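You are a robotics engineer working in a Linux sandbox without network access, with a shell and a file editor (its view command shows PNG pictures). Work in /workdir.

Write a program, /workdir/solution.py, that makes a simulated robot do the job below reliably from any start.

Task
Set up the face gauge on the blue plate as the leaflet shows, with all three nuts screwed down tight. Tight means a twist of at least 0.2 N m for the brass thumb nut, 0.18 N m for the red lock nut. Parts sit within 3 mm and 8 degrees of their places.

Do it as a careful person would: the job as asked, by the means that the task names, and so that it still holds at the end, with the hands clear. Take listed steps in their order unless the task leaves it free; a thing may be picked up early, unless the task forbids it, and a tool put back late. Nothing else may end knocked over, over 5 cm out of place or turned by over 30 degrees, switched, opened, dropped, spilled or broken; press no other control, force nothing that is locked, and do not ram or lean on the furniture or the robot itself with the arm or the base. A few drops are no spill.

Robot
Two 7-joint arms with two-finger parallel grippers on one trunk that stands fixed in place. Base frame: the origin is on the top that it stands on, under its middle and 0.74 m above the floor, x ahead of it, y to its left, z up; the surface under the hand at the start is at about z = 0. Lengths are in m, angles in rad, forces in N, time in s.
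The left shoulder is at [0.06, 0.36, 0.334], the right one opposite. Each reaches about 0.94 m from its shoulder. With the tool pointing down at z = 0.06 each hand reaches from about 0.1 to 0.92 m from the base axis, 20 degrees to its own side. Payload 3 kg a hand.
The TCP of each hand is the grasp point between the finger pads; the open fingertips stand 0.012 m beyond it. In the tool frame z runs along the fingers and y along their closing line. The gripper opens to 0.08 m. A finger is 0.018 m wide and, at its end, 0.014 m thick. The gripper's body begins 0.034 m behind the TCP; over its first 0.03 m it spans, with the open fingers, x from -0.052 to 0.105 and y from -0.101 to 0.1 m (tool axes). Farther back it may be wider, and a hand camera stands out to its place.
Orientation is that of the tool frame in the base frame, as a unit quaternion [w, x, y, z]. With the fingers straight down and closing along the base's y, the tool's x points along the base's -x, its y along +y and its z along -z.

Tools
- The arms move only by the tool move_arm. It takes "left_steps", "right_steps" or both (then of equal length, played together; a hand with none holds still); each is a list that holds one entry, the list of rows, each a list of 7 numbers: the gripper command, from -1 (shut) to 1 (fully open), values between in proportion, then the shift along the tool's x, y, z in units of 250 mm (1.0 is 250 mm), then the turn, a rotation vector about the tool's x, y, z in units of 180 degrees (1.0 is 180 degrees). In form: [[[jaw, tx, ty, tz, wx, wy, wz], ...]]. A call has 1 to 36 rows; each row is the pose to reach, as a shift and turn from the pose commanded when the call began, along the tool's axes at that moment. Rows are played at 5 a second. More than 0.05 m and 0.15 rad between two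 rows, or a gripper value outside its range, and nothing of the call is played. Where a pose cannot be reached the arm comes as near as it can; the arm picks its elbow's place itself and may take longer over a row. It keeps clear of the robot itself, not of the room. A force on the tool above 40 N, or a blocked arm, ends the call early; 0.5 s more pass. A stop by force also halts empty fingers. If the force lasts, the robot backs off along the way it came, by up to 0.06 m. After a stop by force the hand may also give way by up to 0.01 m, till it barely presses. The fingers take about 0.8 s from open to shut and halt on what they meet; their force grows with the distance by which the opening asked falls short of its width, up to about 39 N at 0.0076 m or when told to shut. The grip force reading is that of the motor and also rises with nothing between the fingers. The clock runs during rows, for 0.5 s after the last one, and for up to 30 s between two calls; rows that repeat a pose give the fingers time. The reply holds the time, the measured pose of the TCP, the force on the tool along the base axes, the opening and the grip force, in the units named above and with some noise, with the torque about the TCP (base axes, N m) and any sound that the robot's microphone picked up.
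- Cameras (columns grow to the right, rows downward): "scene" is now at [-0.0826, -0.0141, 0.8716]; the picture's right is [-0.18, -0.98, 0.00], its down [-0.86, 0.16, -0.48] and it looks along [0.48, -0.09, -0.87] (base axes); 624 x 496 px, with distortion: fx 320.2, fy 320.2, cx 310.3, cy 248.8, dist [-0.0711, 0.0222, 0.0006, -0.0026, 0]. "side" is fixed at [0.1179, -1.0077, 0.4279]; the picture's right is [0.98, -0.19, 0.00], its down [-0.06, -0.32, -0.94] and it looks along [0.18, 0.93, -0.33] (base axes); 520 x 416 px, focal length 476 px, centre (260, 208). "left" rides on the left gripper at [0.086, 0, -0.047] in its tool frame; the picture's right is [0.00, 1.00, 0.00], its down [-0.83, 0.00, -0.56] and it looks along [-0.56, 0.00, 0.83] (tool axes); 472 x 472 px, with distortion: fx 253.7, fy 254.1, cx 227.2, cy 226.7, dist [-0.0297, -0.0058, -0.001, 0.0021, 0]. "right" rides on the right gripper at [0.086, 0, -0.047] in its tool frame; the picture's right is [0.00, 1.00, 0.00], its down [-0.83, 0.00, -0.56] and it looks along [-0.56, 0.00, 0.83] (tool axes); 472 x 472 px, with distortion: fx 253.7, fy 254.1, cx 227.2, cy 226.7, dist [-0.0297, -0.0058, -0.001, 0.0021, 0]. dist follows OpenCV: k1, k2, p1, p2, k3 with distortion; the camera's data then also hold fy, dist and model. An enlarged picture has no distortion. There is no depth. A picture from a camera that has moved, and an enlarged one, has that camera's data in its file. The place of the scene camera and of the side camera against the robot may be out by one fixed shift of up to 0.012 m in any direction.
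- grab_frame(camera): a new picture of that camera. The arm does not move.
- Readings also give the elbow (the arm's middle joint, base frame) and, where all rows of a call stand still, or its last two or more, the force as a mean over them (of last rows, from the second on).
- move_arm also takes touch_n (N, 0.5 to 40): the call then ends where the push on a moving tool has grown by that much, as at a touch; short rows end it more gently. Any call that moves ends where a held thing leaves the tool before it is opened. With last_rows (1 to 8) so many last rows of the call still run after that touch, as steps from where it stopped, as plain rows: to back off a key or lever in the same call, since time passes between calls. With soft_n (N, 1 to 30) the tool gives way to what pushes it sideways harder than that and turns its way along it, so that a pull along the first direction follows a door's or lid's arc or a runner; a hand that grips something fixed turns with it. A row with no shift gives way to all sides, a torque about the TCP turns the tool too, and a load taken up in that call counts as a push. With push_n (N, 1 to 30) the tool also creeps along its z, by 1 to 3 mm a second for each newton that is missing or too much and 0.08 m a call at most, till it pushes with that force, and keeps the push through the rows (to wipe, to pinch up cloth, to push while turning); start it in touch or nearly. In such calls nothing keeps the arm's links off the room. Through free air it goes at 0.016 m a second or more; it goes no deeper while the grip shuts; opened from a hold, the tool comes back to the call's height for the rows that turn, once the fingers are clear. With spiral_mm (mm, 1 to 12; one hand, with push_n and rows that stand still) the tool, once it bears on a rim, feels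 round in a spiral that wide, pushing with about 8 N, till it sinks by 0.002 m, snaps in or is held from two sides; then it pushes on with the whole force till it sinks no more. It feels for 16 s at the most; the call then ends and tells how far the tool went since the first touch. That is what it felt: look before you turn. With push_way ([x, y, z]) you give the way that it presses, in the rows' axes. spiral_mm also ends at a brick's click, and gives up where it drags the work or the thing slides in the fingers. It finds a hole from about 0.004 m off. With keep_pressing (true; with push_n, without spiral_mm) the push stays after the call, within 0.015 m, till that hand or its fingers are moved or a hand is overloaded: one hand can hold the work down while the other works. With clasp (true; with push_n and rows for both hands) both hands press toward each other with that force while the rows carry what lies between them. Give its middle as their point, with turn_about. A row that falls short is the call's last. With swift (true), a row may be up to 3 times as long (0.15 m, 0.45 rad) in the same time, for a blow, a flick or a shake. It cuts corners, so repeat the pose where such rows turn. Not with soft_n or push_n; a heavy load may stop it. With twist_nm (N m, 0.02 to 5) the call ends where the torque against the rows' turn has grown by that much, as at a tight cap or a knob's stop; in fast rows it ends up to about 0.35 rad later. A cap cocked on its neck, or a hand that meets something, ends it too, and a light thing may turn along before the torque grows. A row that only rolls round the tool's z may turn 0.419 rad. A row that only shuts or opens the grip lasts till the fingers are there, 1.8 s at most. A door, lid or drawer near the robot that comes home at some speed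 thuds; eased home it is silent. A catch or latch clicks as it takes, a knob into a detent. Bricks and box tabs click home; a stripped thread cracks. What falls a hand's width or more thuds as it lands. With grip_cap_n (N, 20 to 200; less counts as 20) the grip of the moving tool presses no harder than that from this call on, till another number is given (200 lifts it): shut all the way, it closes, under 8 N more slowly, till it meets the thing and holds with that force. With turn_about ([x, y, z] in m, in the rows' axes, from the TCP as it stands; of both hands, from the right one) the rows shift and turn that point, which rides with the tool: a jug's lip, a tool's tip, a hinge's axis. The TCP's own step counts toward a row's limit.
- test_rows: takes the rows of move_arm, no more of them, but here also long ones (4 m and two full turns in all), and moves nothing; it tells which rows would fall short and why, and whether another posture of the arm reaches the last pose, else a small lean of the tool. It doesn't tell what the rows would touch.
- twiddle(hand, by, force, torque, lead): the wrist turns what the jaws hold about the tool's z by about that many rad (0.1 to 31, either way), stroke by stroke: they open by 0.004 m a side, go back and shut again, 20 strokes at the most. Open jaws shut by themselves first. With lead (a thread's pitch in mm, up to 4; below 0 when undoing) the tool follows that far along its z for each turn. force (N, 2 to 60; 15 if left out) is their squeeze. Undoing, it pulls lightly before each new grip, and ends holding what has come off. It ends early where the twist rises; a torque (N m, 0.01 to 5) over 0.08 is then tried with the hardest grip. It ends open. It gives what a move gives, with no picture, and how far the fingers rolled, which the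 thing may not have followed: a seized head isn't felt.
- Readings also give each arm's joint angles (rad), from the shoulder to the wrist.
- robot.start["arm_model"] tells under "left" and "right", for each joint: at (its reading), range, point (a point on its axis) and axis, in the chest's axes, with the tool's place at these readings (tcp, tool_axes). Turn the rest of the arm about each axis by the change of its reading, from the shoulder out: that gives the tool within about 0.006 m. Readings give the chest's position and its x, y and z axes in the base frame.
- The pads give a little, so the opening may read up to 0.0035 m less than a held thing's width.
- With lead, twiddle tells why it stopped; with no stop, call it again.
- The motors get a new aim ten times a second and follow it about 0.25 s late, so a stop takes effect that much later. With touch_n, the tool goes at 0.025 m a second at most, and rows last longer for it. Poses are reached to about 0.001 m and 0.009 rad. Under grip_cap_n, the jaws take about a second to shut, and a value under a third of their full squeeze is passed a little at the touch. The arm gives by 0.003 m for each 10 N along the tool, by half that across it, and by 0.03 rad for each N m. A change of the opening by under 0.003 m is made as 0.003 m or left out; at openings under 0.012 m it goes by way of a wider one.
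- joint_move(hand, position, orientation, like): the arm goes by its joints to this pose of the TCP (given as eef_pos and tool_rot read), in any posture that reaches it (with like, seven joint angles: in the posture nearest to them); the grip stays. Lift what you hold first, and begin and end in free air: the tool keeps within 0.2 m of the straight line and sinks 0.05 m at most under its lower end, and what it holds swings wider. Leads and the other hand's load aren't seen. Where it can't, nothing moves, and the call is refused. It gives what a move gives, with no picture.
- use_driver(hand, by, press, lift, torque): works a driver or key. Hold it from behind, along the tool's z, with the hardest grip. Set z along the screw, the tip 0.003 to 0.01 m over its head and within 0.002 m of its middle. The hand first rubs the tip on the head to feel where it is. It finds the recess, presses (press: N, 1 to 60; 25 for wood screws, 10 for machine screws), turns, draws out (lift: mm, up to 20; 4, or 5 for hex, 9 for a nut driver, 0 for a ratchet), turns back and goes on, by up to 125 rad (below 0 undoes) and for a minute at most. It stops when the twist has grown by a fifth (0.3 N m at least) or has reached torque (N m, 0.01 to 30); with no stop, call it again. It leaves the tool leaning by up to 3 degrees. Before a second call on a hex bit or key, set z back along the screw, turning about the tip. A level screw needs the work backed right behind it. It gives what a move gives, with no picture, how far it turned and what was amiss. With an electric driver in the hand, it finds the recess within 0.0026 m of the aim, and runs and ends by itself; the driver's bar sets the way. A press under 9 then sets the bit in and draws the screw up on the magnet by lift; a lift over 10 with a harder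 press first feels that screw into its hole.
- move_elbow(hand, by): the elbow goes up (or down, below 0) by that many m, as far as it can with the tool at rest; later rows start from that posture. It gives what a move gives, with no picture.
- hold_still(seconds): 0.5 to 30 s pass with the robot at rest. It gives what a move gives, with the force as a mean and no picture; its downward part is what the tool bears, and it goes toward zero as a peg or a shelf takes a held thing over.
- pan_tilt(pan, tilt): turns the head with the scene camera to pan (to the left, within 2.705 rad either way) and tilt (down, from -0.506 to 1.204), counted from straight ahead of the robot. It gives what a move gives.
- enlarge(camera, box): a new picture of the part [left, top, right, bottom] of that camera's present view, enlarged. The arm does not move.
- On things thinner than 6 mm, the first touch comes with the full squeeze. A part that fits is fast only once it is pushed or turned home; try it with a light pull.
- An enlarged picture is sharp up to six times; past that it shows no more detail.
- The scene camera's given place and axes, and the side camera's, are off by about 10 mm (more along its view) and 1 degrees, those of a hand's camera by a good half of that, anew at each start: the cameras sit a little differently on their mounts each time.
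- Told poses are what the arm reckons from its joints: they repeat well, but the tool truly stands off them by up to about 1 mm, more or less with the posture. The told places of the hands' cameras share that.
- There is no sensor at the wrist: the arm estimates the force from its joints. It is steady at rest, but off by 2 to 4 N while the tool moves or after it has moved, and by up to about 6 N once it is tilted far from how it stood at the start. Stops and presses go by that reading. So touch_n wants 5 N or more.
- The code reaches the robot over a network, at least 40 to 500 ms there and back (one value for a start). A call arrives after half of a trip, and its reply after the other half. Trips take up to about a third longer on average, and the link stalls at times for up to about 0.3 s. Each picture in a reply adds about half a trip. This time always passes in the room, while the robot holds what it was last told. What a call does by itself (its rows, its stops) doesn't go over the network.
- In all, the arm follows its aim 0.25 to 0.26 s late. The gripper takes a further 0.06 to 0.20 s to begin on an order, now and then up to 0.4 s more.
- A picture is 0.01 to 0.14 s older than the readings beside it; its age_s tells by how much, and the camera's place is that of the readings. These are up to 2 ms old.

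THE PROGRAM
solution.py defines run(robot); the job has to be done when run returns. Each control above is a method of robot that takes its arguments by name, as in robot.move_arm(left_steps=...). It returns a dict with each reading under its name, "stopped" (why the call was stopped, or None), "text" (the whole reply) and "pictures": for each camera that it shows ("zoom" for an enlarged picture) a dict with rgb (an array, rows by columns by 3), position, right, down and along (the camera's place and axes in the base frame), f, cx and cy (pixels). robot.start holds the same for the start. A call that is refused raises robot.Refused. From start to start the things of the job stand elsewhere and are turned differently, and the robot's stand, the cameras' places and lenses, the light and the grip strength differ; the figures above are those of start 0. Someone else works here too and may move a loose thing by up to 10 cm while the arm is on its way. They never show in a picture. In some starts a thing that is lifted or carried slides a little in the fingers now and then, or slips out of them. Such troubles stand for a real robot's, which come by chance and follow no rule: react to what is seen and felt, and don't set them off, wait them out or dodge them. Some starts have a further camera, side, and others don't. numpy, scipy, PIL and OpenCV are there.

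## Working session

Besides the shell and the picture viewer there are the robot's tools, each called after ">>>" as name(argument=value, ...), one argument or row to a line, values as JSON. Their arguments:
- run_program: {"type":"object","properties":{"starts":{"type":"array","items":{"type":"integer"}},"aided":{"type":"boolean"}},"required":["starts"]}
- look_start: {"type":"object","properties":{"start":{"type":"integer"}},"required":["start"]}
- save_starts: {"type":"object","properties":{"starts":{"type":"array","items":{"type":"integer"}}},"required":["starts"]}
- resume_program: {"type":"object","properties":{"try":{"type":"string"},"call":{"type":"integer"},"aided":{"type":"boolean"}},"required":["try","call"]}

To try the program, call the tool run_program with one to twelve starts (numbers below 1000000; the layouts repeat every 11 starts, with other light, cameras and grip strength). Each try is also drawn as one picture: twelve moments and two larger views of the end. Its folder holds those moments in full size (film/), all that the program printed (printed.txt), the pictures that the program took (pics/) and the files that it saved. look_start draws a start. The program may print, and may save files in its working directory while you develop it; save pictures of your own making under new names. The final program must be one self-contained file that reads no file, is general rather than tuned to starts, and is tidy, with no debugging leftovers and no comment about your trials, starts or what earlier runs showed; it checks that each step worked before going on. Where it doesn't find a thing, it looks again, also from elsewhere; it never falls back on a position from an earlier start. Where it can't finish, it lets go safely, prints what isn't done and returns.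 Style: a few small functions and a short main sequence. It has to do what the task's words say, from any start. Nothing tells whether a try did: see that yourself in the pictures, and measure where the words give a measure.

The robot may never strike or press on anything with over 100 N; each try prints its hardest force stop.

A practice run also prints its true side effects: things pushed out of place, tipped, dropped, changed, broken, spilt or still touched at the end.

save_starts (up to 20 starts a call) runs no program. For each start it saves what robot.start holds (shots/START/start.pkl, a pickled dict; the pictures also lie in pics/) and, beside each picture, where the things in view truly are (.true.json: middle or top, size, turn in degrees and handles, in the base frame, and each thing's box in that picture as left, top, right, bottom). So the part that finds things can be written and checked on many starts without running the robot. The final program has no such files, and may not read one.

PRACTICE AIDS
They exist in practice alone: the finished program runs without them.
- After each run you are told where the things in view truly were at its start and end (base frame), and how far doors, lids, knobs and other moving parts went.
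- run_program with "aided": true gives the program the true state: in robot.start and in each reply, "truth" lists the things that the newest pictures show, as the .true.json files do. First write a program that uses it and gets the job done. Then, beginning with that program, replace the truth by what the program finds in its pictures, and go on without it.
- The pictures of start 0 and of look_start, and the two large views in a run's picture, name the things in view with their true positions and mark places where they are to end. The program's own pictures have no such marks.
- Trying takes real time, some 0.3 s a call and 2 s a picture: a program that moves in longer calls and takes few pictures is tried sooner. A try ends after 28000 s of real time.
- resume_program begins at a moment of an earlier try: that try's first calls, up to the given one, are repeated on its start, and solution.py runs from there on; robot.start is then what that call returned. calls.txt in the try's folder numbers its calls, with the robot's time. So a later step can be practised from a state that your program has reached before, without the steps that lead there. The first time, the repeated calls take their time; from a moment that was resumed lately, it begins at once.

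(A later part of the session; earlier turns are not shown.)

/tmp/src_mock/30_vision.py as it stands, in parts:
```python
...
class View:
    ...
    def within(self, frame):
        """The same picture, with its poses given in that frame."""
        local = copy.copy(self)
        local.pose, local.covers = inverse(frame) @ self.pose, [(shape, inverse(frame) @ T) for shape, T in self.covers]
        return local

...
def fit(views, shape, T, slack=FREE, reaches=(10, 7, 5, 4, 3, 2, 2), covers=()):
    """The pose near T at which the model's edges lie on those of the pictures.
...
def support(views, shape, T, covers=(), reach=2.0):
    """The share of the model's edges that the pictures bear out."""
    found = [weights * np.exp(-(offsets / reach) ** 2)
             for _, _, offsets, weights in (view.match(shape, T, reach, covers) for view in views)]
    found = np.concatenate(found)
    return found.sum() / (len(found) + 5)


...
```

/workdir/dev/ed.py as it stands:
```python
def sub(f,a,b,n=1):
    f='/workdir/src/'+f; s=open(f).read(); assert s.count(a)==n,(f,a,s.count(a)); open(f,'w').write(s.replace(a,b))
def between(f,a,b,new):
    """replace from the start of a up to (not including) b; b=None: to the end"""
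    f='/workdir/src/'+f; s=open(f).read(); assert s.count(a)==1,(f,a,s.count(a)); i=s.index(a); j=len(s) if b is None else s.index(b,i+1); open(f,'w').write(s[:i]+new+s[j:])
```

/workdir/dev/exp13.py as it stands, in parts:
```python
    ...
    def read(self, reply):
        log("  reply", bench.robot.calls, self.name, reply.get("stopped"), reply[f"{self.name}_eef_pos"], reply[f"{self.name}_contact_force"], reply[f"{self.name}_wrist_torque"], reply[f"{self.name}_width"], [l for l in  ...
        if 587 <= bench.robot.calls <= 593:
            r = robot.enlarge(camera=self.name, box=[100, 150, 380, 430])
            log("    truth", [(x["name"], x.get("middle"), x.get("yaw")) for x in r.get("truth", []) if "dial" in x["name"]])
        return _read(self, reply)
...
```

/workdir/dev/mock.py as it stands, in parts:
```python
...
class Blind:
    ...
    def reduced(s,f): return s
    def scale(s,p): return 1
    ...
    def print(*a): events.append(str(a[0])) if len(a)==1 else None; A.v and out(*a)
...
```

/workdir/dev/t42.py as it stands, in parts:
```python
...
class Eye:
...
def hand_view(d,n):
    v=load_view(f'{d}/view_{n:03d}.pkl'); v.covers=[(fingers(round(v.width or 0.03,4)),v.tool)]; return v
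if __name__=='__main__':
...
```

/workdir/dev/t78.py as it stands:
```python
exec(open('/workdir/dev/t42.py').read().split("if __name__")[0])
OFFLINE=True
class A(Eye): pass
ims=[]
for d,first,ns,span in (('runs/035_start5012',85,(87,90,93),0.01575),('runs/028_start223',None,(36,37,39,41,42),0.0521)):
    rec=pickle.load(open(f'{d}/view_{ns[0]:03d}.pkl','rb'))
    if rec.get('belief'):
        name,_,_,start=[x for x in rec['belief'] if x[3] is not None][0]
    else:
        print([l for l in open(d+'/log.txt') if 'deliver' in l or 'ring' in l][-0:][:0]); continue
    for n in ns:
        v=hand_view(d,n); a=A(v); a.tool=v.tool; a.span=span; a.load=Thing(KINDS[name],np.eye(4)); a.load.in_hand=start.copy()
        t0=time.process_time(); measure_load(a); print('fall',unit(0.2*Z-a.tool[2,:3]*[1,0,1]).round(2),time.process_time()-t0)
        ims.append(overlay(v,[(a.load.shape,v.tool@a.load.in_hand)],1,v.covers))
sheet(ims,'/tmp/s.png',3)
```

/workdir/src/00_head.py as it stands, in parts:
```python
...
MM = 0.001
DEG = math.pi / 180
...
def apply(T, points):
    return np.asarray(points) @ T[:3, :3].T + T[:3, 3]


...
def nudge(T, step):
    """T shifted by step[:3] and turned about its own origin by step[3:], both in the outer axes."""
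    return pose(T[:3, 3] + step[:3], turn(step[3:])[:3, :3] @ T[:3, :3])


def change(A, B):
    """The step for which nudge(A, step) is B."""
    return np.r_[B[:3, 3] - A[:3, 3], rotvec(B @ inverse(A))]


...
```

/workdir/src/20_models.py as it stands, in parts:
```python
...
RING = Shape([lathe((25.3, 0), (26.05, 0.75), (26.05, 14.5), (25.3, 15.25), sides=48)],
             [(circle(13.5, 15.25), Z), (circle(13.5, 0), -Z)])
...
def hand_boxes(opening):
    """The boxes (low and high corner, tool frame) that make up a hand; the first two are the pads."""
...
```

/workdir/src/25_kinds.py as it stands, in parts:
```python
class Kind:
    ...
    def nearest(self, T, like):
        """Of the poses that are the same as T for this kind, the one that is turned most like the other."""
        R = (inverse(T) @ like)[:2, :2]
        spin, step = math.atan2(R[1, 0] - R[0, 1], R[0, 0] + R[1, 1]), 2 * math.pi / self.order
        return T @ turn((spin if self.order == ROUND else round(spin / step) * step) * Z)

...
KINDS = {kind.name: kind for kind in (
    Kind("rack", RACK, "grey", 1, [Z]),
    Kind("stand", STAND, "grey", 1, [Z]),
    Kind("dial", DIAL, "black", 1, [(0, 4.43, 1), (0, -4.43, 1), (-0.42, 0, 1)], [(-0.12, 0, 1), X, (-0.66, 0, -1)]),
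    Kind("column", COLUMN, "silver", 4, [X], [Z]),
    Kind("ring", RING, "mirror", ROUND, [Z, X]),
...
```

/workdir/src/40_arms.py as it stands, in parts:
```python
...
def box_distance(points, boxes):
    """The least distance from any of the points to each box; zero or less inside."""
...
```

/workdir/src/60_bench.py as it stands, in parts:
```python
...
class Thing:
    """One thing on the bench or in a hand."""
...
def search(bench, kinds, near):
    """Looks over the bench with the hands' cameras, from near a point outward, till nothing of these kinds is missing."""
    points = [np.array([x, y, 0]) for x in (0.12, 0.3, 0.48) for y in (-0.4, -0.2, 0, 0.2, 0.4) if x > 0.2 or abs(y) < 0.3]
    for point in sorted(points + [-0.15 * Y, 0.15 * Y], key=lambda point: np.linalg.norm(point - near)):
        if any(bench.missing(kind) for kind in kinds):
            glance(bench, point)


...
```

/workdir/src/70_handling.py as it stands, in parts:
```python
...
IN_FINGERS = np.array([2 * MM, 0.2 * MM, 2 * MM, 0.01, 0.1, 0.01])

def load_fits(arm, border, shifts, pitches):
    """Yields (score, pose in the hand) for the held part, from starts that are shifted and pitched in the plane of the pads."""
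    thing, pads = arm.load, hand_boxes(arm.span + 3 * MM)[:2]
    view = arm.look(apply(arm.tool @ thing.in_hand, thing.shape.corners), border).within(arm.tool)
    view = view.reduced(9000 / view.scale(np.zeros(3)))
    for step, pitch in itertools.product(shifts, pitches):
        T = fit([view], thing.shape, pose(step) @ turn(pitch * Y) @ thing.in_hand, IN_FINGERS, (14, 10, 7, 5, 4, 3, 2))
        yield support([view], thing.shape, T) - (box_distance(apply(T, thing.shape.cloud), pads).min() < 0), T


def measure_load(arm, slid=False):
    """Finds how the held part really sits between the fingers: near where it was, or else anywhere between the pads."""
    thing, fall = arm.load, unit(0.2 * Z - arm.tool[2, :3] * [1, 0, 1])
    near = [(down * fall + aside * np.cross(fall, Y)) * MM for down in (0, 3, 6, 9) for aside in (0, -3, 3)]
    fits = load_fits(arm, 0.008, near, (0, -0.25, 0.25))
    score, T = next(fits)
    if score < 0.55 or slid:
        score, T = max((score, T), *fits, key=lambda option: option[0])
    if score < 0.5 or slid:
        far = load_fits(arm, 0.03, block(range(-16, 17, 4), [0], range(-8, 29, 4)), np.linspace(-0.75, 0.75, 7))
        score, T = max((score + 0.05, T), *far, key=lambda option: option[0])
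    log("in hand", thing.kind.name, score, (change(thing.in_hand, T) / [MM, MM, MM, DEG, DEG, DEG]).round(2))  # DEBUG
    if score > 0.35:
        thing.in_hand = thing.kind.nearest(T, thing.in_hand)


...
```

View /tmp/s.png

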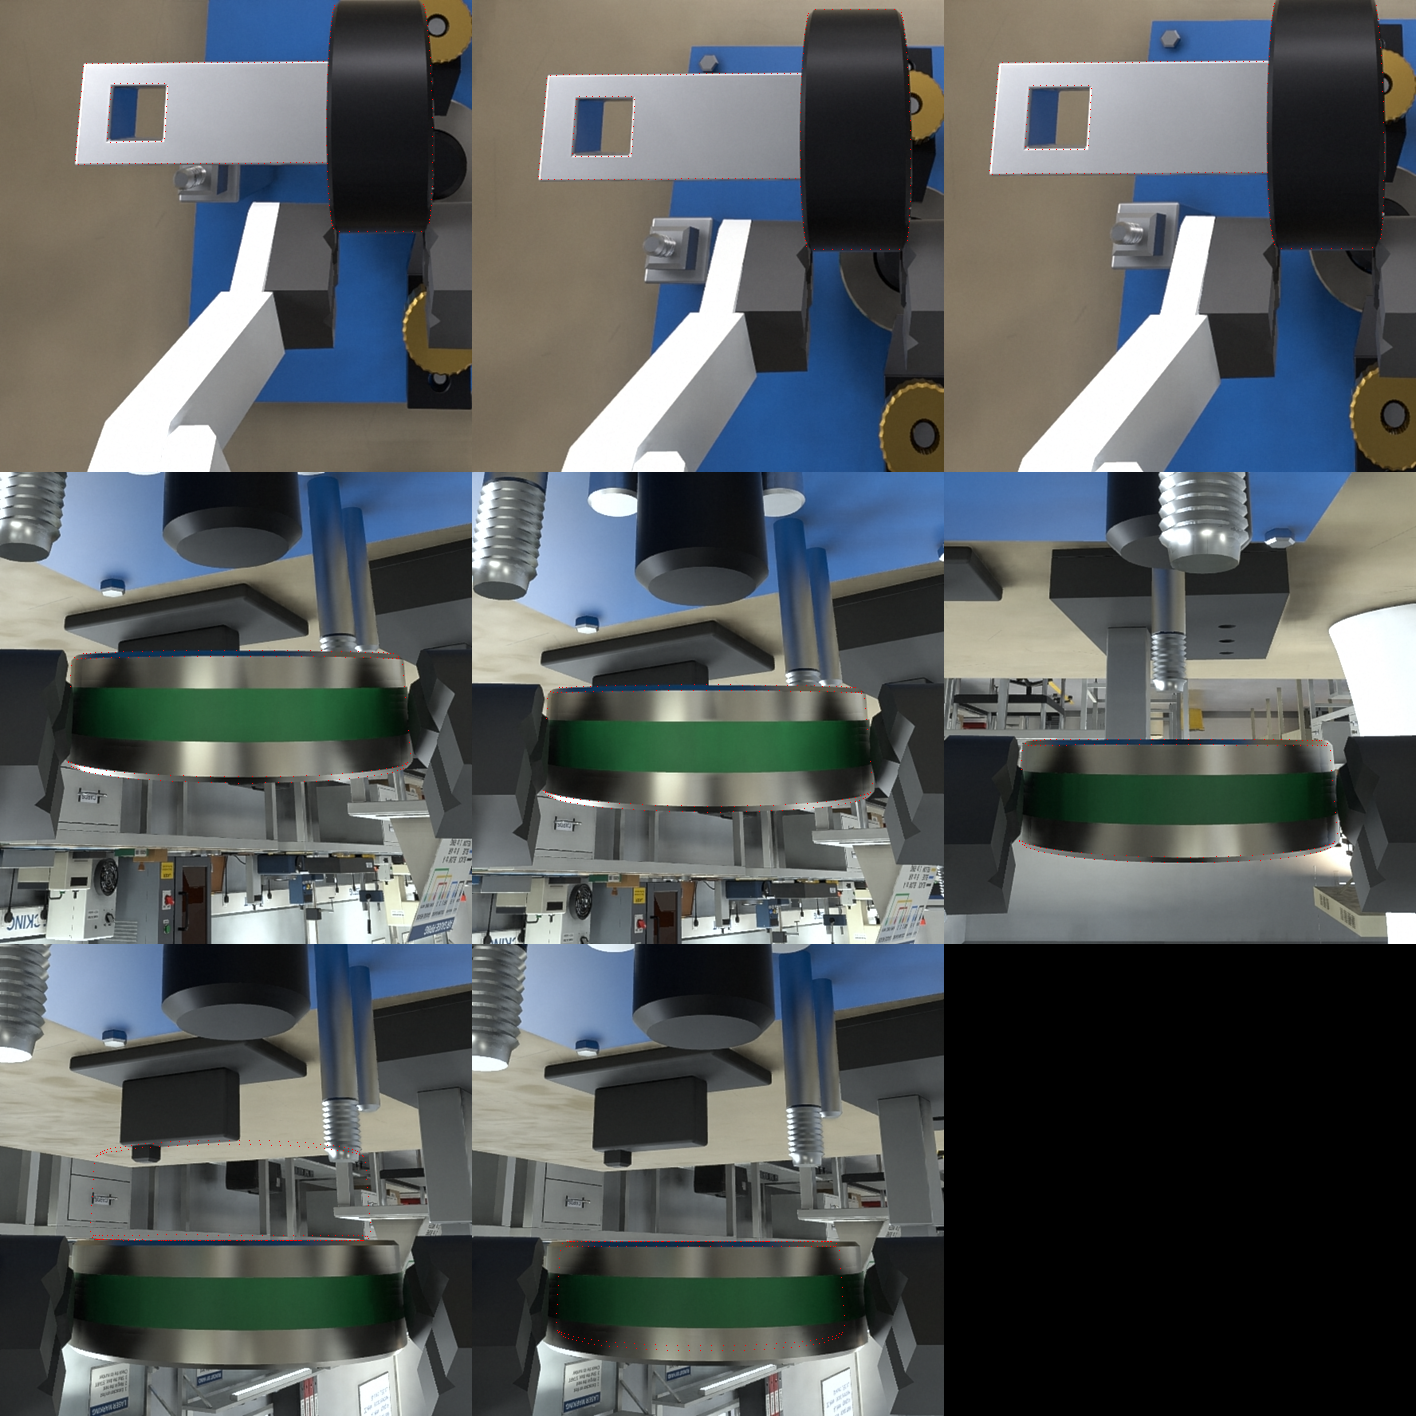

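```bash
cd /workdir && export OMP_NUM_THREADS=1 && python - <<'EOF'
exec(open('/workdir/dev/ed.py').read())
sub('70_handling.py','''        yield support([view], thing.shape, T) - (box_distance(apply(T, thing.shape.cloud), pads).min() < 0), T
''','''        pinched = 0 < box_distance(apply(T, thing.shape.cloud), pads).mean() < 4 * MM
        yield pinched * support([view], thing.shape, T), T
''')
EOF
cat >> dev/t78.py <<'EOF'
for n in (41,42):
    v=hand_view(d,n); T0_=nudge(start,np.array([0.19*MM,0,1.58*MM,0,11.5*DEG,0])); w=v.within(v.tool); w=w.reduced(9000/w.scale(np.zeros(3)))
    T=fit([w],RING,T0_,IN_FINGERS,(14,10,7,5,4,3,2)); print(n,v.width,support([w],RING,T0_),support([w],RING,T),(change(start,T)/[MM,MM,MM,DEG,DEG,DEG]).round(1),box_distance(apply(T,RING.cloud),hand_boxes(0.0551)[:2]))
EOF
python dev/t78.py
```

```text
in hand dial 0.8406 [11.8, 0.16, 15.27, 0.05, 1.48, -0.08]
fall [-0.61  0.    0.79] 9.585502834
in hand dial 0.8729 [11.83, 0.21, 15.18, 0.03, 1.29, -0.13]
fall [-0.76  0.    0.65] 8.609316418999999
in hand dial 0.8631 [11.83, 0.21, 15.18, 0.03, 1.34, -0.13]
fall [-0.73  0.    0.68] 7.895328821
in hand ring 0.8123 [0.19, 0.02, 1.58, -0.14, 11.45, 0.07]
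fall [0.33 0.   0.95] 7.499685578999998
in hand ring 0.8193 [0.19, 0.05, 1.58, -0.16, 11.54, 0.08]
fall [0.33 0.   0.95] 7.565770438999998
in hand ring 0.8156 [-0.07, -0.05, 1.85, -0.21, 12.32, 0.1]
fall [0.47 0.   0.88] 7.602588648999998
in hand ring 0.5994 [2.83, -0.23, 1.04, -1.63, 13.68, 0.92]
fall [0.49 0.   0.87] 7.164747670000004
in hand ring 0.6005 [3.06, 0.04, -0.26, -0.11, 12.92, 0.05]
fall [0.49 0.   0.87] 7.5690847820000045
41 0.0479 0.4097255664788755 0.8181914816467484 [ 0.3  0.1  1.7 -0.1 12.8  0.1] [0.00343077 0.00342483]
42 0.0479 0.43190818208089427 0.8367652783516062 [ 0.3  0.1  1.7 -0.1 12.9  0.1] [0.00342707 0.00341439]
```

```bash
cd /workdir && export OMP_NUM_THREADS=1 && python - <<'EOF'
exec(open('/workdir/dev/ed.py').read())
sub('70_handling.py','def load_fits(arm, border, shifts, pitches):','def load_fits(arm, border, scale, shifts, pitches):')
sub('70_handling.py','view = view.reduced(9000 / view.scale(np.zeros(3)))','view = view.reduced(scale / view.scale(np.zeros(3)))')
sub('70_handling.py','load_fits(arm, 0.008, near','load_fits(arm, 0.008, 9000, near')
sub('70_handling.py','load_fits(arm, 0.03, block','load_fits(arm, 0.03, 4000, block')
EOF
python dev/t78.py | grep "in hand"
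cat > dev/t79.py <<'EOF'
# in-hand regression: normal call, and forced wide search from a displaced belief
exec(open('/workdir/dev/t42.py').read().split("if __name__")[0])
for d in sorted(glob.glob('runs/0[23]*_start*')):
    if not os.path.exists(d+'/log.txt') or d.split('/')[1][:3] not in sys.argv[1:]: continue
    span=None
    for line in open(d+'/log.txt'):
        if m:=re.search(r'closed \w+ ([\d.]+) of ([\d.]+)',line): span=float(m[2])*MM
        if m:=re.search(r'in hand (\d+) ([a-z ]+) ([\d.-]+) (\d+) (\[.*\])',line):
            n=int(m[1]); rec=pickle.load(open(f'{d}/view_{n:03d}.pkl','rb'))
            if not rec.get('belief'): continue
            name,_,_,start=[x for x in rec['belief'] if x[3] is not None][0]
            v=hand_view(d,n); a=Eye(v); a.tool=v.tool; a.span=span; a.load=Thing(KINDS[name],np.eye(4)); a.load.in_hand=start.copy()
            LOG=[]; log=lambda *a:LOG.append(a); measure_load(a); good=a.load.in_hand.copy(); s1=LOG[-1][2]
            same=np.abs(LOG[-1][3]-eval(m[5])).max()<0.3
            out=f"{d[5:]} {n} {name} was {m[3]} now {s1:.2f} {'' if same else 'CHANGED '+str(LOG[-1][3])+' '+m[5]}"
            if rng.random()<0.3:
                a.load.in_hand=nudge(good,np.array([rng.uniform(-.01,.01),0,-rng.uniform(0.004,.02),0,rng.uniform(-.4,.4),0])); measure_load(a)
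                out+=f" | displaced: {LOG[-1][2]:.2f} err {(change(good,a.load.kind.nearest(a.load.in_hand,good))/[MM,MM,MM,DEG,DEG,DEG]).round(1)}"
            if not same or '|' in out: print(out)
EOF
python dev/t79.py 035 > /tmp/a.txt & python dev/t79.py 028 > /tmp/b.txt; wait; cat /tmp/a.txt /tmp/b.txt | cut -c1-200
```

```text
in hand dial 0.8668 [11.91, 0.11, 15.17, 0.14, 1.42, -0.04]
in hand dial 0.8746 [11.86, 0.06, 15.2, 0.12, 1.22, 0.01]
in hand dial 0.8797 [11.83, 0.1, 15.06, 0.09, 0.81, -0.02]
in hand ring 0.7577 [-0.48, -0.09, 2.07, -0.14, 11.69, 0.06]
in hand ring 0.7344 [-0.55, -0.09, 2.14, -0.13, 11.77, 0.06]
in hand ring 0.7927 [-0.75, -0.0, 2.66, -0.02, 13.1, 0.01]
in hand ring 0.8212 [-0.56, -0.02, 2.34, -0.18, 13.0, 0.09]
in hand ring 0.8184 [-0.41, -0.04, 2.23, -0.17, 12.99, 0.09]
035_start5007 20 button was 0.7275 now 0.73  | displaced: 0.74 err [ 0.3  0.1 -0.3  0.  -0.3 -0. ]
035_start5007 37 sleeve was 0.867 now 0.87  | displaced: 0.88 err [-0.1 -0.   0.   0.   0.   0. ]
035_start5007 55 clamp was 0.7738 now 0.77  | displaced: 0.78 err [-0.   0.1 -0.  -0.2 -0.  -0.1]
035_start5007 66 brass nut was 0.7851 now 0.79  | displaced: 0.83 err [-0.2  0.   0.1  0.1  0.2  0. ]
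035_start5007 70 brass nut was 0.7111 now 0.71  | displaced: 0.77 err [-0.5 -0.   0.2  0.1 -0.1  0. ]
035_start5007 73 brass nut was 0.7414 now 0.74  | displaced: 0.79 err [-0.2 -0.   0.1 -0.1 -0.   0. ]
035_start5007 84 dial was 0.6813 now 0.68  | displaced: 0.69 err [-1.9  0.1  3.9 -0.2  1.9  0.1]
035_start5012 22 button was 0.7909 now 0.79  | displaced: 0.79 err [ 0.3  0.  -0.2 -0.   0.1 -0.1]
035_start5012 24 button was 0.697 now 0.59 CHANGED [-0.88  0.37  0.18  0.    0.14  0.28] [0.97, 0.41, -0.77, 0.01, 1.0, 0.36]
035_start5012 25 button was 0.6628 now 0.66 CHANGED [-0.5   0.09  0.24 -0.   -0.41 -0.13] [0.13, 0.07, -0.1, -0.0, -0.15, -0.1] | displaced: 0.68 err [-0.5  0.   0.5 -0.   0.5 -0. ]
035_start5012 26 button was 0.6467 now 0.64 CHANGED [-0.66  0.06  0.37 -0.   -0.26 -0.13] [-0.04, 0.03, 0.03, -0.0, 0.02, -0.1] | displaced: 0.70 err [-0.2  0.   0.2  0.  -0.3 -0. ]
035_start5012 27 button was 0.635 now 0.63 CHANGED [-0.66  0.05  0.37 -0.   -0.32 -0.07] [-0.09, 0.04, 0.06, -0.0, -0.07, -0.09]
035_start5012 28 button was 0.6467 now 0.64 CHANGED [-0.57  0.03  0.31 -0.   -0.24 -0.05] [-0.03, 0.03, 0.02, -0.0, 0.01, -0.09]
035_start5012 29 button was 0.6524 now 0.64 CHANGED [-0.53  0.02  0.3  -0.   -0.25 -0.02] [0.01, 0.01, -0.0, -0.0, 0.0, -0.03]
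035_start5012 30 button was 0.6544 now 0.65 CHANGED [-0.57  0.01  0.32 -0.   -0.28 -0.04] [0.03, -0.01, -0.02, -0.0, 0.02, -0.05]
035_start5012 32 button was 0.5571 now 0.59 CHANGED [ 0.69  0.32 -0.35 -0.01 -0.59  0.37] [1.34, 0.55, -0.79, -0.0, 0.21, 0.72] | displaced: 0.66 err [-0.5  0.2  0.3 -0.   0.6  0.3]
035_start5012 33 button was 0.6648 now 0.66 CHANGED [-0.38  0.15  0.13  0.   -0.32 -0.07] [0.21, 0.13, -0.2, 0.0, -0.05, -0.08]
035_start5012 36 button was 0.7972 now 0.80  | displaced: 0.81 err [-0.3  0.   0.3 -0.1  0.2 -0. ]
035_start5012 46 ring was 0.8212 now 0.82  | displaced: 0.80 err [ 0.2  0.  -0.1  0.   0.  -0. ]
035_start5012 56 sleeve was 0.8544 now 0.85  | displaced: 0.88 err [-0.  -0.  -0.   0.  -0.1  0. ]
035_start5012 71 brass nut was 0.7685 now 0.77  | displaced: 0.77 err [ 0.1 -0.  -0.   0.   0.  -0. ]
035_start5012 76 brass nut was 0.7292 now 0.73  | displaced: 0.75 err [ 0.2  0.1 -0.1 -0.3  0.1  0. ]
035_start5012 87 dial was 0.3255 now 0.87 CHANGED [11.91  0.11 15.17  0.14  1.42 -0.04] [-10.28, -0.02, -1.16, -0.23, -13.74, 0.11]
035_start5012 90 dial was 0.3409 now 0.87 CHANGED [22.13  0.08 16.35  0.34 14.89 -0.07] [-4.8, 0.05, 5.04, 0.17, 2.96, -0.03] | displaced: 0.73 err [-0.6  0.1 -0.8 -0.1 -4.4 -0.2]
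035_start5012 93 dial was 0.3165 now 0.88 CHANGED [26.84  0.06 11.31  0.15 11.76 -0.07] [2.23, 0.03, -2.21, -0.03, -0.82, -0.01]
035_start5012 94 dial was 0.335 now 0.87 CHANGED [24.72  0.08 13.39  0.16 12.55 -0.08] [1.34, -0.0, -0.43, -0.14, 2.6, 0.04] | displaced: 0.87 err [ 0.1  0.1 -0.2 -0.  -0.2 -0. ]
035_start5013 35 sleeve was 0.6754 now 0.68  | displaced: 0.75 err [-0.   0.2  0.  -0.2 -0.1  0. ]
035_start5013 40 sleeve was 0.614 now 0.61  | displaced: 0.76 err [-0.1  0.3 -0.  -0.4 -0.1 -0. ]
035_start5013 45 clamp was 0.718 now 0.72  | displaced: 0.80 err [-0.2 -0.   0.1 -0.  -0.2  0. ]
028_start220 20 button was 0.7827 now 0.78  | displaced: 0.75 err [ 1.   0.  -0.7  0.   0.7  0. ]
028_start220 22 button was 0.6407 now 0.62 CHANGED [-0.01  0.13  0.22 -0.   -0.07  0.05] [1.08, 0.13, -0.43, -0.01, 0.54, 0.1]
028_start220 23 button was 0.6249 now 0.68 CHANGED [-2.04 -0.01  1.35 -0.   -0.64 -0.  ] [0.36, 0.03, -0.1, -0.01, 0.46, 0.11]
028_start220 31 pilot was 0.8457 now 0.85  | displaced: 0.84 err [-0.4  0.1  0.2 -0.1  0.  -0.1]
028_start220 52 clamp was 0.7332 now 0.73  | displaced: 0.66 err [ 0.4 -0.   0.7  0.1  2.2  0. ]
028_start220 63 brass nut was 0.7484 now 0.75  | displaced: 0.78 err [-0.6  0.   0.3 -0.  -0.2 -0. ]
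028_start220 79 dial was 0.7899 now 0.79  | displaced: 0.81 err [ 0.   0.   0.  -0.  -0.1 -0. ]
028_start220 86 red nut was 0.7927 now 0.79  | displaced: 0.81 err [-0.2  0.   0.1 -0.  -0.2  0. ]
028_start221 15 button was 0.7077 now 0.71  | displaced: 0.71 err [ 0.2  0.  -0.1 -0.  -0.1 -0. ]
028_start221 35 sleeve was 0.7748 now 0.77  | displaced: 0.82 err [ 0.1  0.  -0.1 -0.   0.   0. ]
028_start221 45 clamp was 0.7026 now 0.70  | displaced: 0.60 err [ 3.3 -0.  -1.9 -0.   1.  -0.2]
028_start221 50 clamp was 0.7155 now 0.72  | displaced: 0.70 err [-0.2 -0.   0.2 -0.2 -1.3  0.4]
028_start221 55 clamp was 0.7307 now 0.73  | displaced: 0.78 err [-1.8 -0.   1.1 -0.3 -2.3  0.1]
028_start221 57 clamp was 0.7262 now 0.73  | displaced: 0.63 err [-3.5 -0.1 -2.5  0.3 28.1 -0.2]
028_start221 59 clamp was 0.7307 now 0.73  | displaced: 0.78 err [-0.7  0.   0.5 -0.2 -0.1 -0.1]
028_start221 61 clamp was 0.7274 now 0.73  | displaced: 0.51 err [  0.8   0.1 -17.4  -0.1  28.9   0.1]
028_start221 64 clamp was 0.7327 now 0.73  | displaced: 0.73 err [-0. -0.  0. -0.  0.  0.]
028_start221 65 clamp was 0.7278 now 0.73  | displaced: 0.71 err [ 0.4  0.  -0.2 -0.1  0.4  0. ]
028_start221 68 clamp was 0.7274 now 0.73  | displaced: 0.73 err [-2.4  0.   1.5 -0.4 -2.4 -0. ]
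028_start221 70 clamp was 0.726 now 0.73  | displaced: 0.73 err [-0.1 -0.   0.   0.  -0.1  0. ]
028_start221 78 clamp was 0.7351 now 0.74  | displaced: 0.69 err [ 0.2 -0.  -0.  -0.2 -1.2  0.6]
028_start221 79 clamp was 0.7273 now 0.73  | displaced: 0.77 err [ 0.1 -0.  -0.  -0.   0.3  0.1]
028_start221 80 clamp was 0.7282 now 0.73  | displaced: 0.73 err [ 1.   0.  -4.9 -0.1 28.7  0. ]
028_start221 88 clamp was 0.7262 now 0.73  | displaced: 0.73 err [-0.2 -0.   0.1  0.  -0.   0. ]
028_start221 99 clamp was 0.7272 now 0.73  | displaced: 0.73 err [-2.2  0.   1.4 -0.4 -2.3 -0. ]
028_start221 102 clamp was 0.7221 now 0.72  | displaced: 0.69 err [ 0.1 -0.   0.  -0.2 -1.1  0.6]
028_start221 105 clamp was 0.7219 now 0.72  | displaced: 0.72 err [-0.1 -0.   0.2 -0.2 -1.3  0.5]
028_start221 106 clamp was 0.7249 now 0.72  | displaced: 0.78 err [ 2.1  0.  -4.2 -0.1 35.3  0.1]
028_start221 115 clamp was 0.7238 now 0.72  | displaced: 0.78 err [ 0.1 -0.1 -0.1  0.   0.2  0.1]
028_start221 120 clamp was 0.7292 now 0.73  | displaced: 0.78 err [ 0.  -0.1 -0.   0.   0.1  0.1]
028_start221 123 clamp was 0.7278 now 0.73  | displaced: 0.70 err [-0.1 -0.1  0.1 -0.1 -1.3  0.4]
028_start221 125 clamp was 0.7307 now 0.73  | displaced: 0.71 err [ 0.  -0.   0.1 -0.2 -1.2  0.5]
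028_start221 129 clamp was 0.7236 now 0.72  | displaced: 0.72 err [-0. -0. -0.  0. -0.  0.]
028_start222 10 button was 0.7482 now 0.75  | displaced: 0.76 err [-0.3  0.   0.2  0.1  0.1  0. ]
028_start222 41 sleeve was 0.7012 now 0.70  | displaced: 0.74 err [-0.2  0.   0.1  0.1  0.   0. ]
028_start222 72 dial was 0.7316 now 0.73  | displaced: 0.54 err [ -5.1  -0.  -12.9   0.1   1.6   0.1]
028_start222 79 red nut was 0.7395 now 0.74  | displaced: 0.73 err [ 0.4  0.  -0.2 -0.1  0.1  0. ]
028_start223 10 button was 0.7364 now 0.74  | displaced: 0.74 err [ 0.2 -0.  -0.1 -0.  -0.1  0. ]
028_start223 15 button was 0.5269 now 0.53  | displaced: 0.53 err [ 0.   0.  -0.   0.  -0.3 -0. ]
028_start223 19 button was 0.7871 now 0.61 CHANGED [-0.86  0.13 -0.12 -0.01 -1.32  0.26] [1.42, 0.14, -1.39, 0.0, 0.14, 0.39]
028_start223 20 button was 0.6843 now 0.70 CHANGED [-2.72  0.1   1.44 -0.   -1.24  0.09] [0.36, -0.02, -0.14, -0.0, 0.25, -0.03]
028_start223 36 ring was 0.3747 now 0.76 CHANGED [-0.48 -0.09  2.07 -0.14 11.69  0.06] [11.83, 0.03, 0.12, -0.09, 11.53, 0.04]
028_start223 37 ring was 0.4852 now 0.77 CHANGED [-11.57   0.09   1.26  -0.15  -0.33   0.1 ] [6.87, 0.03, 1.53, -0.07, -0.97, 0.05] | displaced: 0.82 err [ 0.   0.1 -0.   0.1 -0.1 -0.1]
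028_start223 39 ring was 0.4281 now 0.70 CHANGED [-17.88   0.13  -0.04   0.07   2.43  -0.05] [-0.2, -0.01, 4.76, 0.01, 1.9, -0.01]
028_start223 41 ring was 0.4141 now 0.82 CHANGED [-1.804e+01  1.000e-02 -4.700e+00  5.000e-02  6.200e-01 -4.000e-02] [3.43, 0.23, -2.26, -0.03, -0.37, 0.06] | displaced: 0.83 err [-0.1  0.1 -0.  -0.  
028_start223 42 ring was 0.459 now 0.65 CHANGED [-16.54   0.04  -5.9   -0.13   1.1    0.09] [2.63, -0.32, -1.72, -0.07, -0.3, 0.04]
028_start223 52 sleeve was 0.8169 now 0.82  | displaced: 0.81 err [-0.   0.  -0.  -0.  -0.1  0. ]
028_start223 62 clamp was 0.7654 now 0.77  | displaced: 0.77 err [-0.2  0.1  0.1 -0.2 -0.1 -0. ]
028_start223 84 column was 0.7134 now 0.51 CHANGED [ 0.94  0.14 10.73  0.42  1.69  0.12] [0.1, 0.04, 22.07, 0.49, 0.62, 0.01] | displaced: 0.49 err [-2.9 -0.   7.7 -0.1 -9.7 -0.2]
028_start223 86 column was 0.6719 now 0.51 CHANGED [-3.06  0.06 -4.61  0.03 -7.8   0.18] [-0.0, 0.1, -0.16, -0.02, -0.38, 0.16]
028_start229 10 button was 0.8106 now 0.81  | displaced: 0.82 err [-0.   0.   0.  -0.1  0.  -0. ]
028_start229 20 button was 0.8041 now 0.80  | displaced: 0.73 err [ 0.  -0.  -0.   0.   0.1 -0. ]
028_start229 25 pilot was 0.8142 now 0.81  | displaced: 0.81 err [-0. -0.  0.  0.  0. -0.]
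028_start229 35 sleeve was 0.8497 now 0.85  | displaced: 0.82 err [-0.  0. -0. -0. -0. -0.]
028_start229 50 clamp was 0.7639 now 0.76  | displaced: 0.51 err [-14.    0.   -0.2  -0.   23.2   0.2]
028_start229 78 red nut was 0.7856 now 0.79  | displaced: 0.79 err [-0.1  0.   0.  -0.  -0.2 -0. ]
028_start230 45 clamp was 0.734 now 0.73  | displaced: 0.84 err [-0.8  0.1  0.5 -0.  -0.3  0. ]
028_start230 50 clamp was 0.8161 now 0.82  | displaced: 0.53 err [ -3.8   0.  -10.3  -0.1  24.3   0. ]
028_start230 60 brass nut was 0.7614 now 0.76  | displaced: 0.76 err [-0.2  0.   0.1 -0.  -0.1  0. ]
028_start230 68 column was 0.6814 now 0.68  | displaced: 0.67 err [-0.5  0.   0.5 -0.   0.4 -0.1]
028_start230 74 dial was 0.7345 now 0.73  | displaced: 0.75 err [-0.1  0.1  0.1 -0.1  0.2 -0.1]
028_start236 15 button was 0.7667 now 0.77  | displaced: 0.75 err [ 0.3  0.  -0.2 -0.  -0.3 -0. ]
028_start236 20 button was 0.7396 now 0.74  | displaced: 0.76 err [-0.1  0.   0.1  0.1  0.1 -0. ]
028_start236 31 ring was 0.8461 now 0.85  | displaced: 0.85 err [-0.2  0.   0.1 -0.  -0.1  0. ]
028_start236 46 clamp was 0.7077 now 0.71  | displaced: 0.66 err [ 1.1 -0.1 -0.3  0.   1.6  0. ]
028_start236 61 brass nut was 0.7121 now 0.71  | displaced: 0.72 err [ 0.1  0.  -0.1 -0.1  0.1 -0. ]
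028_start236 72 dial was 0.7506 now 0.75  | displaced: 0.76 err [ 0.2  0.2 -0.2 -0.1  0.  -0.1]
028_start238 15 button was 0.7013 now 0.70  | displaced: 0.71 err [ 0.3  0.1 -0.2  0.  -0.2 -0. ]
028_start238 30 ring was 0.823 now 0.82  | displaced: 0.82 err [ 0.1  0.  -0.   0.   0.  -0. ]
028_start238 35 sleeve was 0.7806 now 0.78  | displaced: 0.78 err [-0.1 -0.   0.   0.  -0.1  0. ]
028_start238 60 brass nut was 0.7263 now 0.73  | displaced: 0.74 err [ 0.1  0.1 -0.1 -0.2  0.  -0. ]
028_start238 65 column was 0.6041 now 0.60  | displaced: 0.68 err [-0.9 -0.   1.4 -0.2  1.   0.1]
```

```bash
cd /workdir && cmp solution.py dev/bak/solution_run034.py && echo same; ls src dev dev/bak; wc -l src/*; diff -r src dev/bak/src_run034
```

```text
same
dev:
all11.sh
bak
base0.py
cal8.pkl
collect.py
collect2.py
ed.py
exp1.py
exp10.py
exp11.py
exp12.py
exp13.py
exp2.py
exp3.py
exp4.py
exp5.py
exp6.py
exp7.py
exp8.py
exp9.py
harness.py
kin0.py
lay_0.pkl
lay_1.pkl
lay_10.pkl
lay_2.pkl
lay_3.pkl
lay_4.pkl
lay_5.pkl
lay_6.pkl
lay_7.pkl
lay_8.pkl
lay_9.pkl
layouts.pkl
lint.py
mklayouts.py
mkstate.py
mock.py
pics.py
plate_fit.pkl
sheet.py
show.py
src_bak_018
state.py
t1.py
t10.py
t11.py
t12.py
t13.py
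t14.py
t15.py
t16.py
t17.py
t18.py
t19.py
t2.py
t20.py
t21.py
t22.py
t23.py
t24.py
t25.py
t26.py
t27.py
t28.py
t29.py
t3.py
t30.py
t31.py
t32.py
t4.py
t40.py
t41.py
t42.py
t43.py
t44.py
t45.py
t46.py
t5.py
t50.py
t51.py
t52.py
t53.py
t54.py
t55.py
t56.py
t57.py
t58.py
t59.py
t6.py
t60.py
t61.py
t62.py
t63.py
t64.py
t65.py
t66.py
t67.py
t68.py
t69.py
t7.py
t70.py
t71.py
t72.py
t73.py
t74.py
t75.py
t76.py
t77.py
t78.py
t79.py
t8.py
t9.py
tools.py
truth.py
truth_data.py

dev/bak:
solution_run029.py
solution_run032.py
solution_run034.py
src_0213
src_0359
src_0427
src_0543
src_0654
src_0808
src_1030
src_1245
src_run029
src_run032
src_run034

src:
00_head.py
05_debug.py
10_shapes.py
20_models.py
25_kinds.py
30_vision.py
35_finding.py
40_arms.py
50_world.py
55_grips.py
60_bench.py
65_seats.py
70_handling.py
75_taking.py
80_job.py
90_main.py
   106 src/00_head.py
    16 src/05_debug.py
   101 src/10_shapes.py
    67 src/20_models.py
    43 src/25_kinds.py
   178 src/30_vision.py
   246 src/35_finding.py
   249 src/40_arms.py
   167 src/50_world.py
   256 src/55_grips.py
   214 src/60_bench.py
   144 src/65_seats.py
   100 src/70_handling.py
   259 src/75_taking.py
   149 src/80_job.py
    31 src/90_main.py
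  2326 total
diff -r src/70_handling.py dev/bak/src_run034/70_handling.py
27,39c27,28
< def load_fits(arm, border, scale, shifts, pitches):
<     """Yields (score, pose in the hand) for the held part, from starts that are shifted and pitched in the plane of the pads."""
<     thing, pads = arm.load, hand_boxes(arm.span + 3 * MM)[:2]
<     view = arm.look(apply(arm.tool @ thing.in_hand, thing.shape.corners), border).within(arm.tool)
<     view = view.reduced(scale / view.scale(np.zeros(3)))
<     for step, pitch in itertools.product(shifts, pitches):
<         T = fit([view], thing.shape, pose(step) @ turn(pitch * Y) @ thing.in_hand, IN_FINGERS, (14, 10, 7, 5, 4, 3, 2))
<         pinched = 0 < box_distance(apply(T, thing.shape.cloud), pads).mean() < 4 * MM
<         yield pinched * support([view], thing.shape, T), T
< 
< 
< def measure_load(arm, slid=False):
<     """Finds how the held part really sits between the fingers: near where it was, or else anywhere between the pads."""
---
> def measure_load(arm, slid=0.0):
>     """Finds how the held part really sits between the fingers; it may have slid a little, and by so much more."""
41,50c30,43
<     near = [(down * fall + aside * np.cross(fall, Y)) * MM for down in (0, 3, 6, 9) for aside in (0, -3, 3)]
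<     fits = load_fits(arm, 0.008, 9000, near, (0, -0.25, 0.25))
<     score, T = next(fits)
<     if score < 0.55 or slid:
<         score, T = max((score, T), *fits, key=lambda option: option[0])
<     if score < 0.5 or slid:
<         far = load_fits(arm, 0.03, 4000, block(range(-16, 17, 4), [0], range(-8, 29, 4)), np.linspace(-0.75, 0.75, 7))
<         score, T = max((score + 0.05, T), *far, key=lambda option: option[0])
<     log("in hand", thing.kind.name, score, (change(thing.in_hand, T) / [MM, MM, MM, DEG, DEG, DEG]).round(2))  # DEBUG
<     if score > 0.35:
---
>     points = apply(arm.tool @ thing.in_hand, thing.shape.corners)
>     view = arm.look([points, points - slid * Z], border=0.008).within(arm.tool)
>     view = view.reduced(9000 / view.scale(np.zeros(3)))
>     options = []
>     for down, aside, pitch in itertools.product(np.arange(0, 0.01 + slid, 3 * MM), (0, -3 * MM, 3 * MM), (0, -0.25, 0.25)):
>         start = pose(down * fall + aside * np.cross(fall, Y)) @ turn(pitch * Y) @ thing.in_hand
>         T = fit([view], thing.shape, start, IN_FINGERS, (14, 10, 7, 5, 4, 3, 2))
>         too_wide = slid and box_distance(apply(T, thing.shape.cloud), hand_boxes(arm.span + 3 * MM)[:2]).min() < 0
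>         options.append((support([view], thing.shape, T) - too_wide, T))
>         if options[0][0] > 0.55 and not slid:
>             break
>     score, T = max(options, key=lambda option: option[0])
>     log("in hand", view.number, thing.kind.name, score, len(options), (change(thing.in_hand, T) / [MM, MM, MM, DEG, DEG, DEG]).round(2))  # DEBUG
>     if score > 0.3:
diff -r src/80_job.py dev/bak/src_run034/80_job.py
120c120
<             measure_load(arm, slid=True)
---
>             measure_load(arm, slid=0.018)
```

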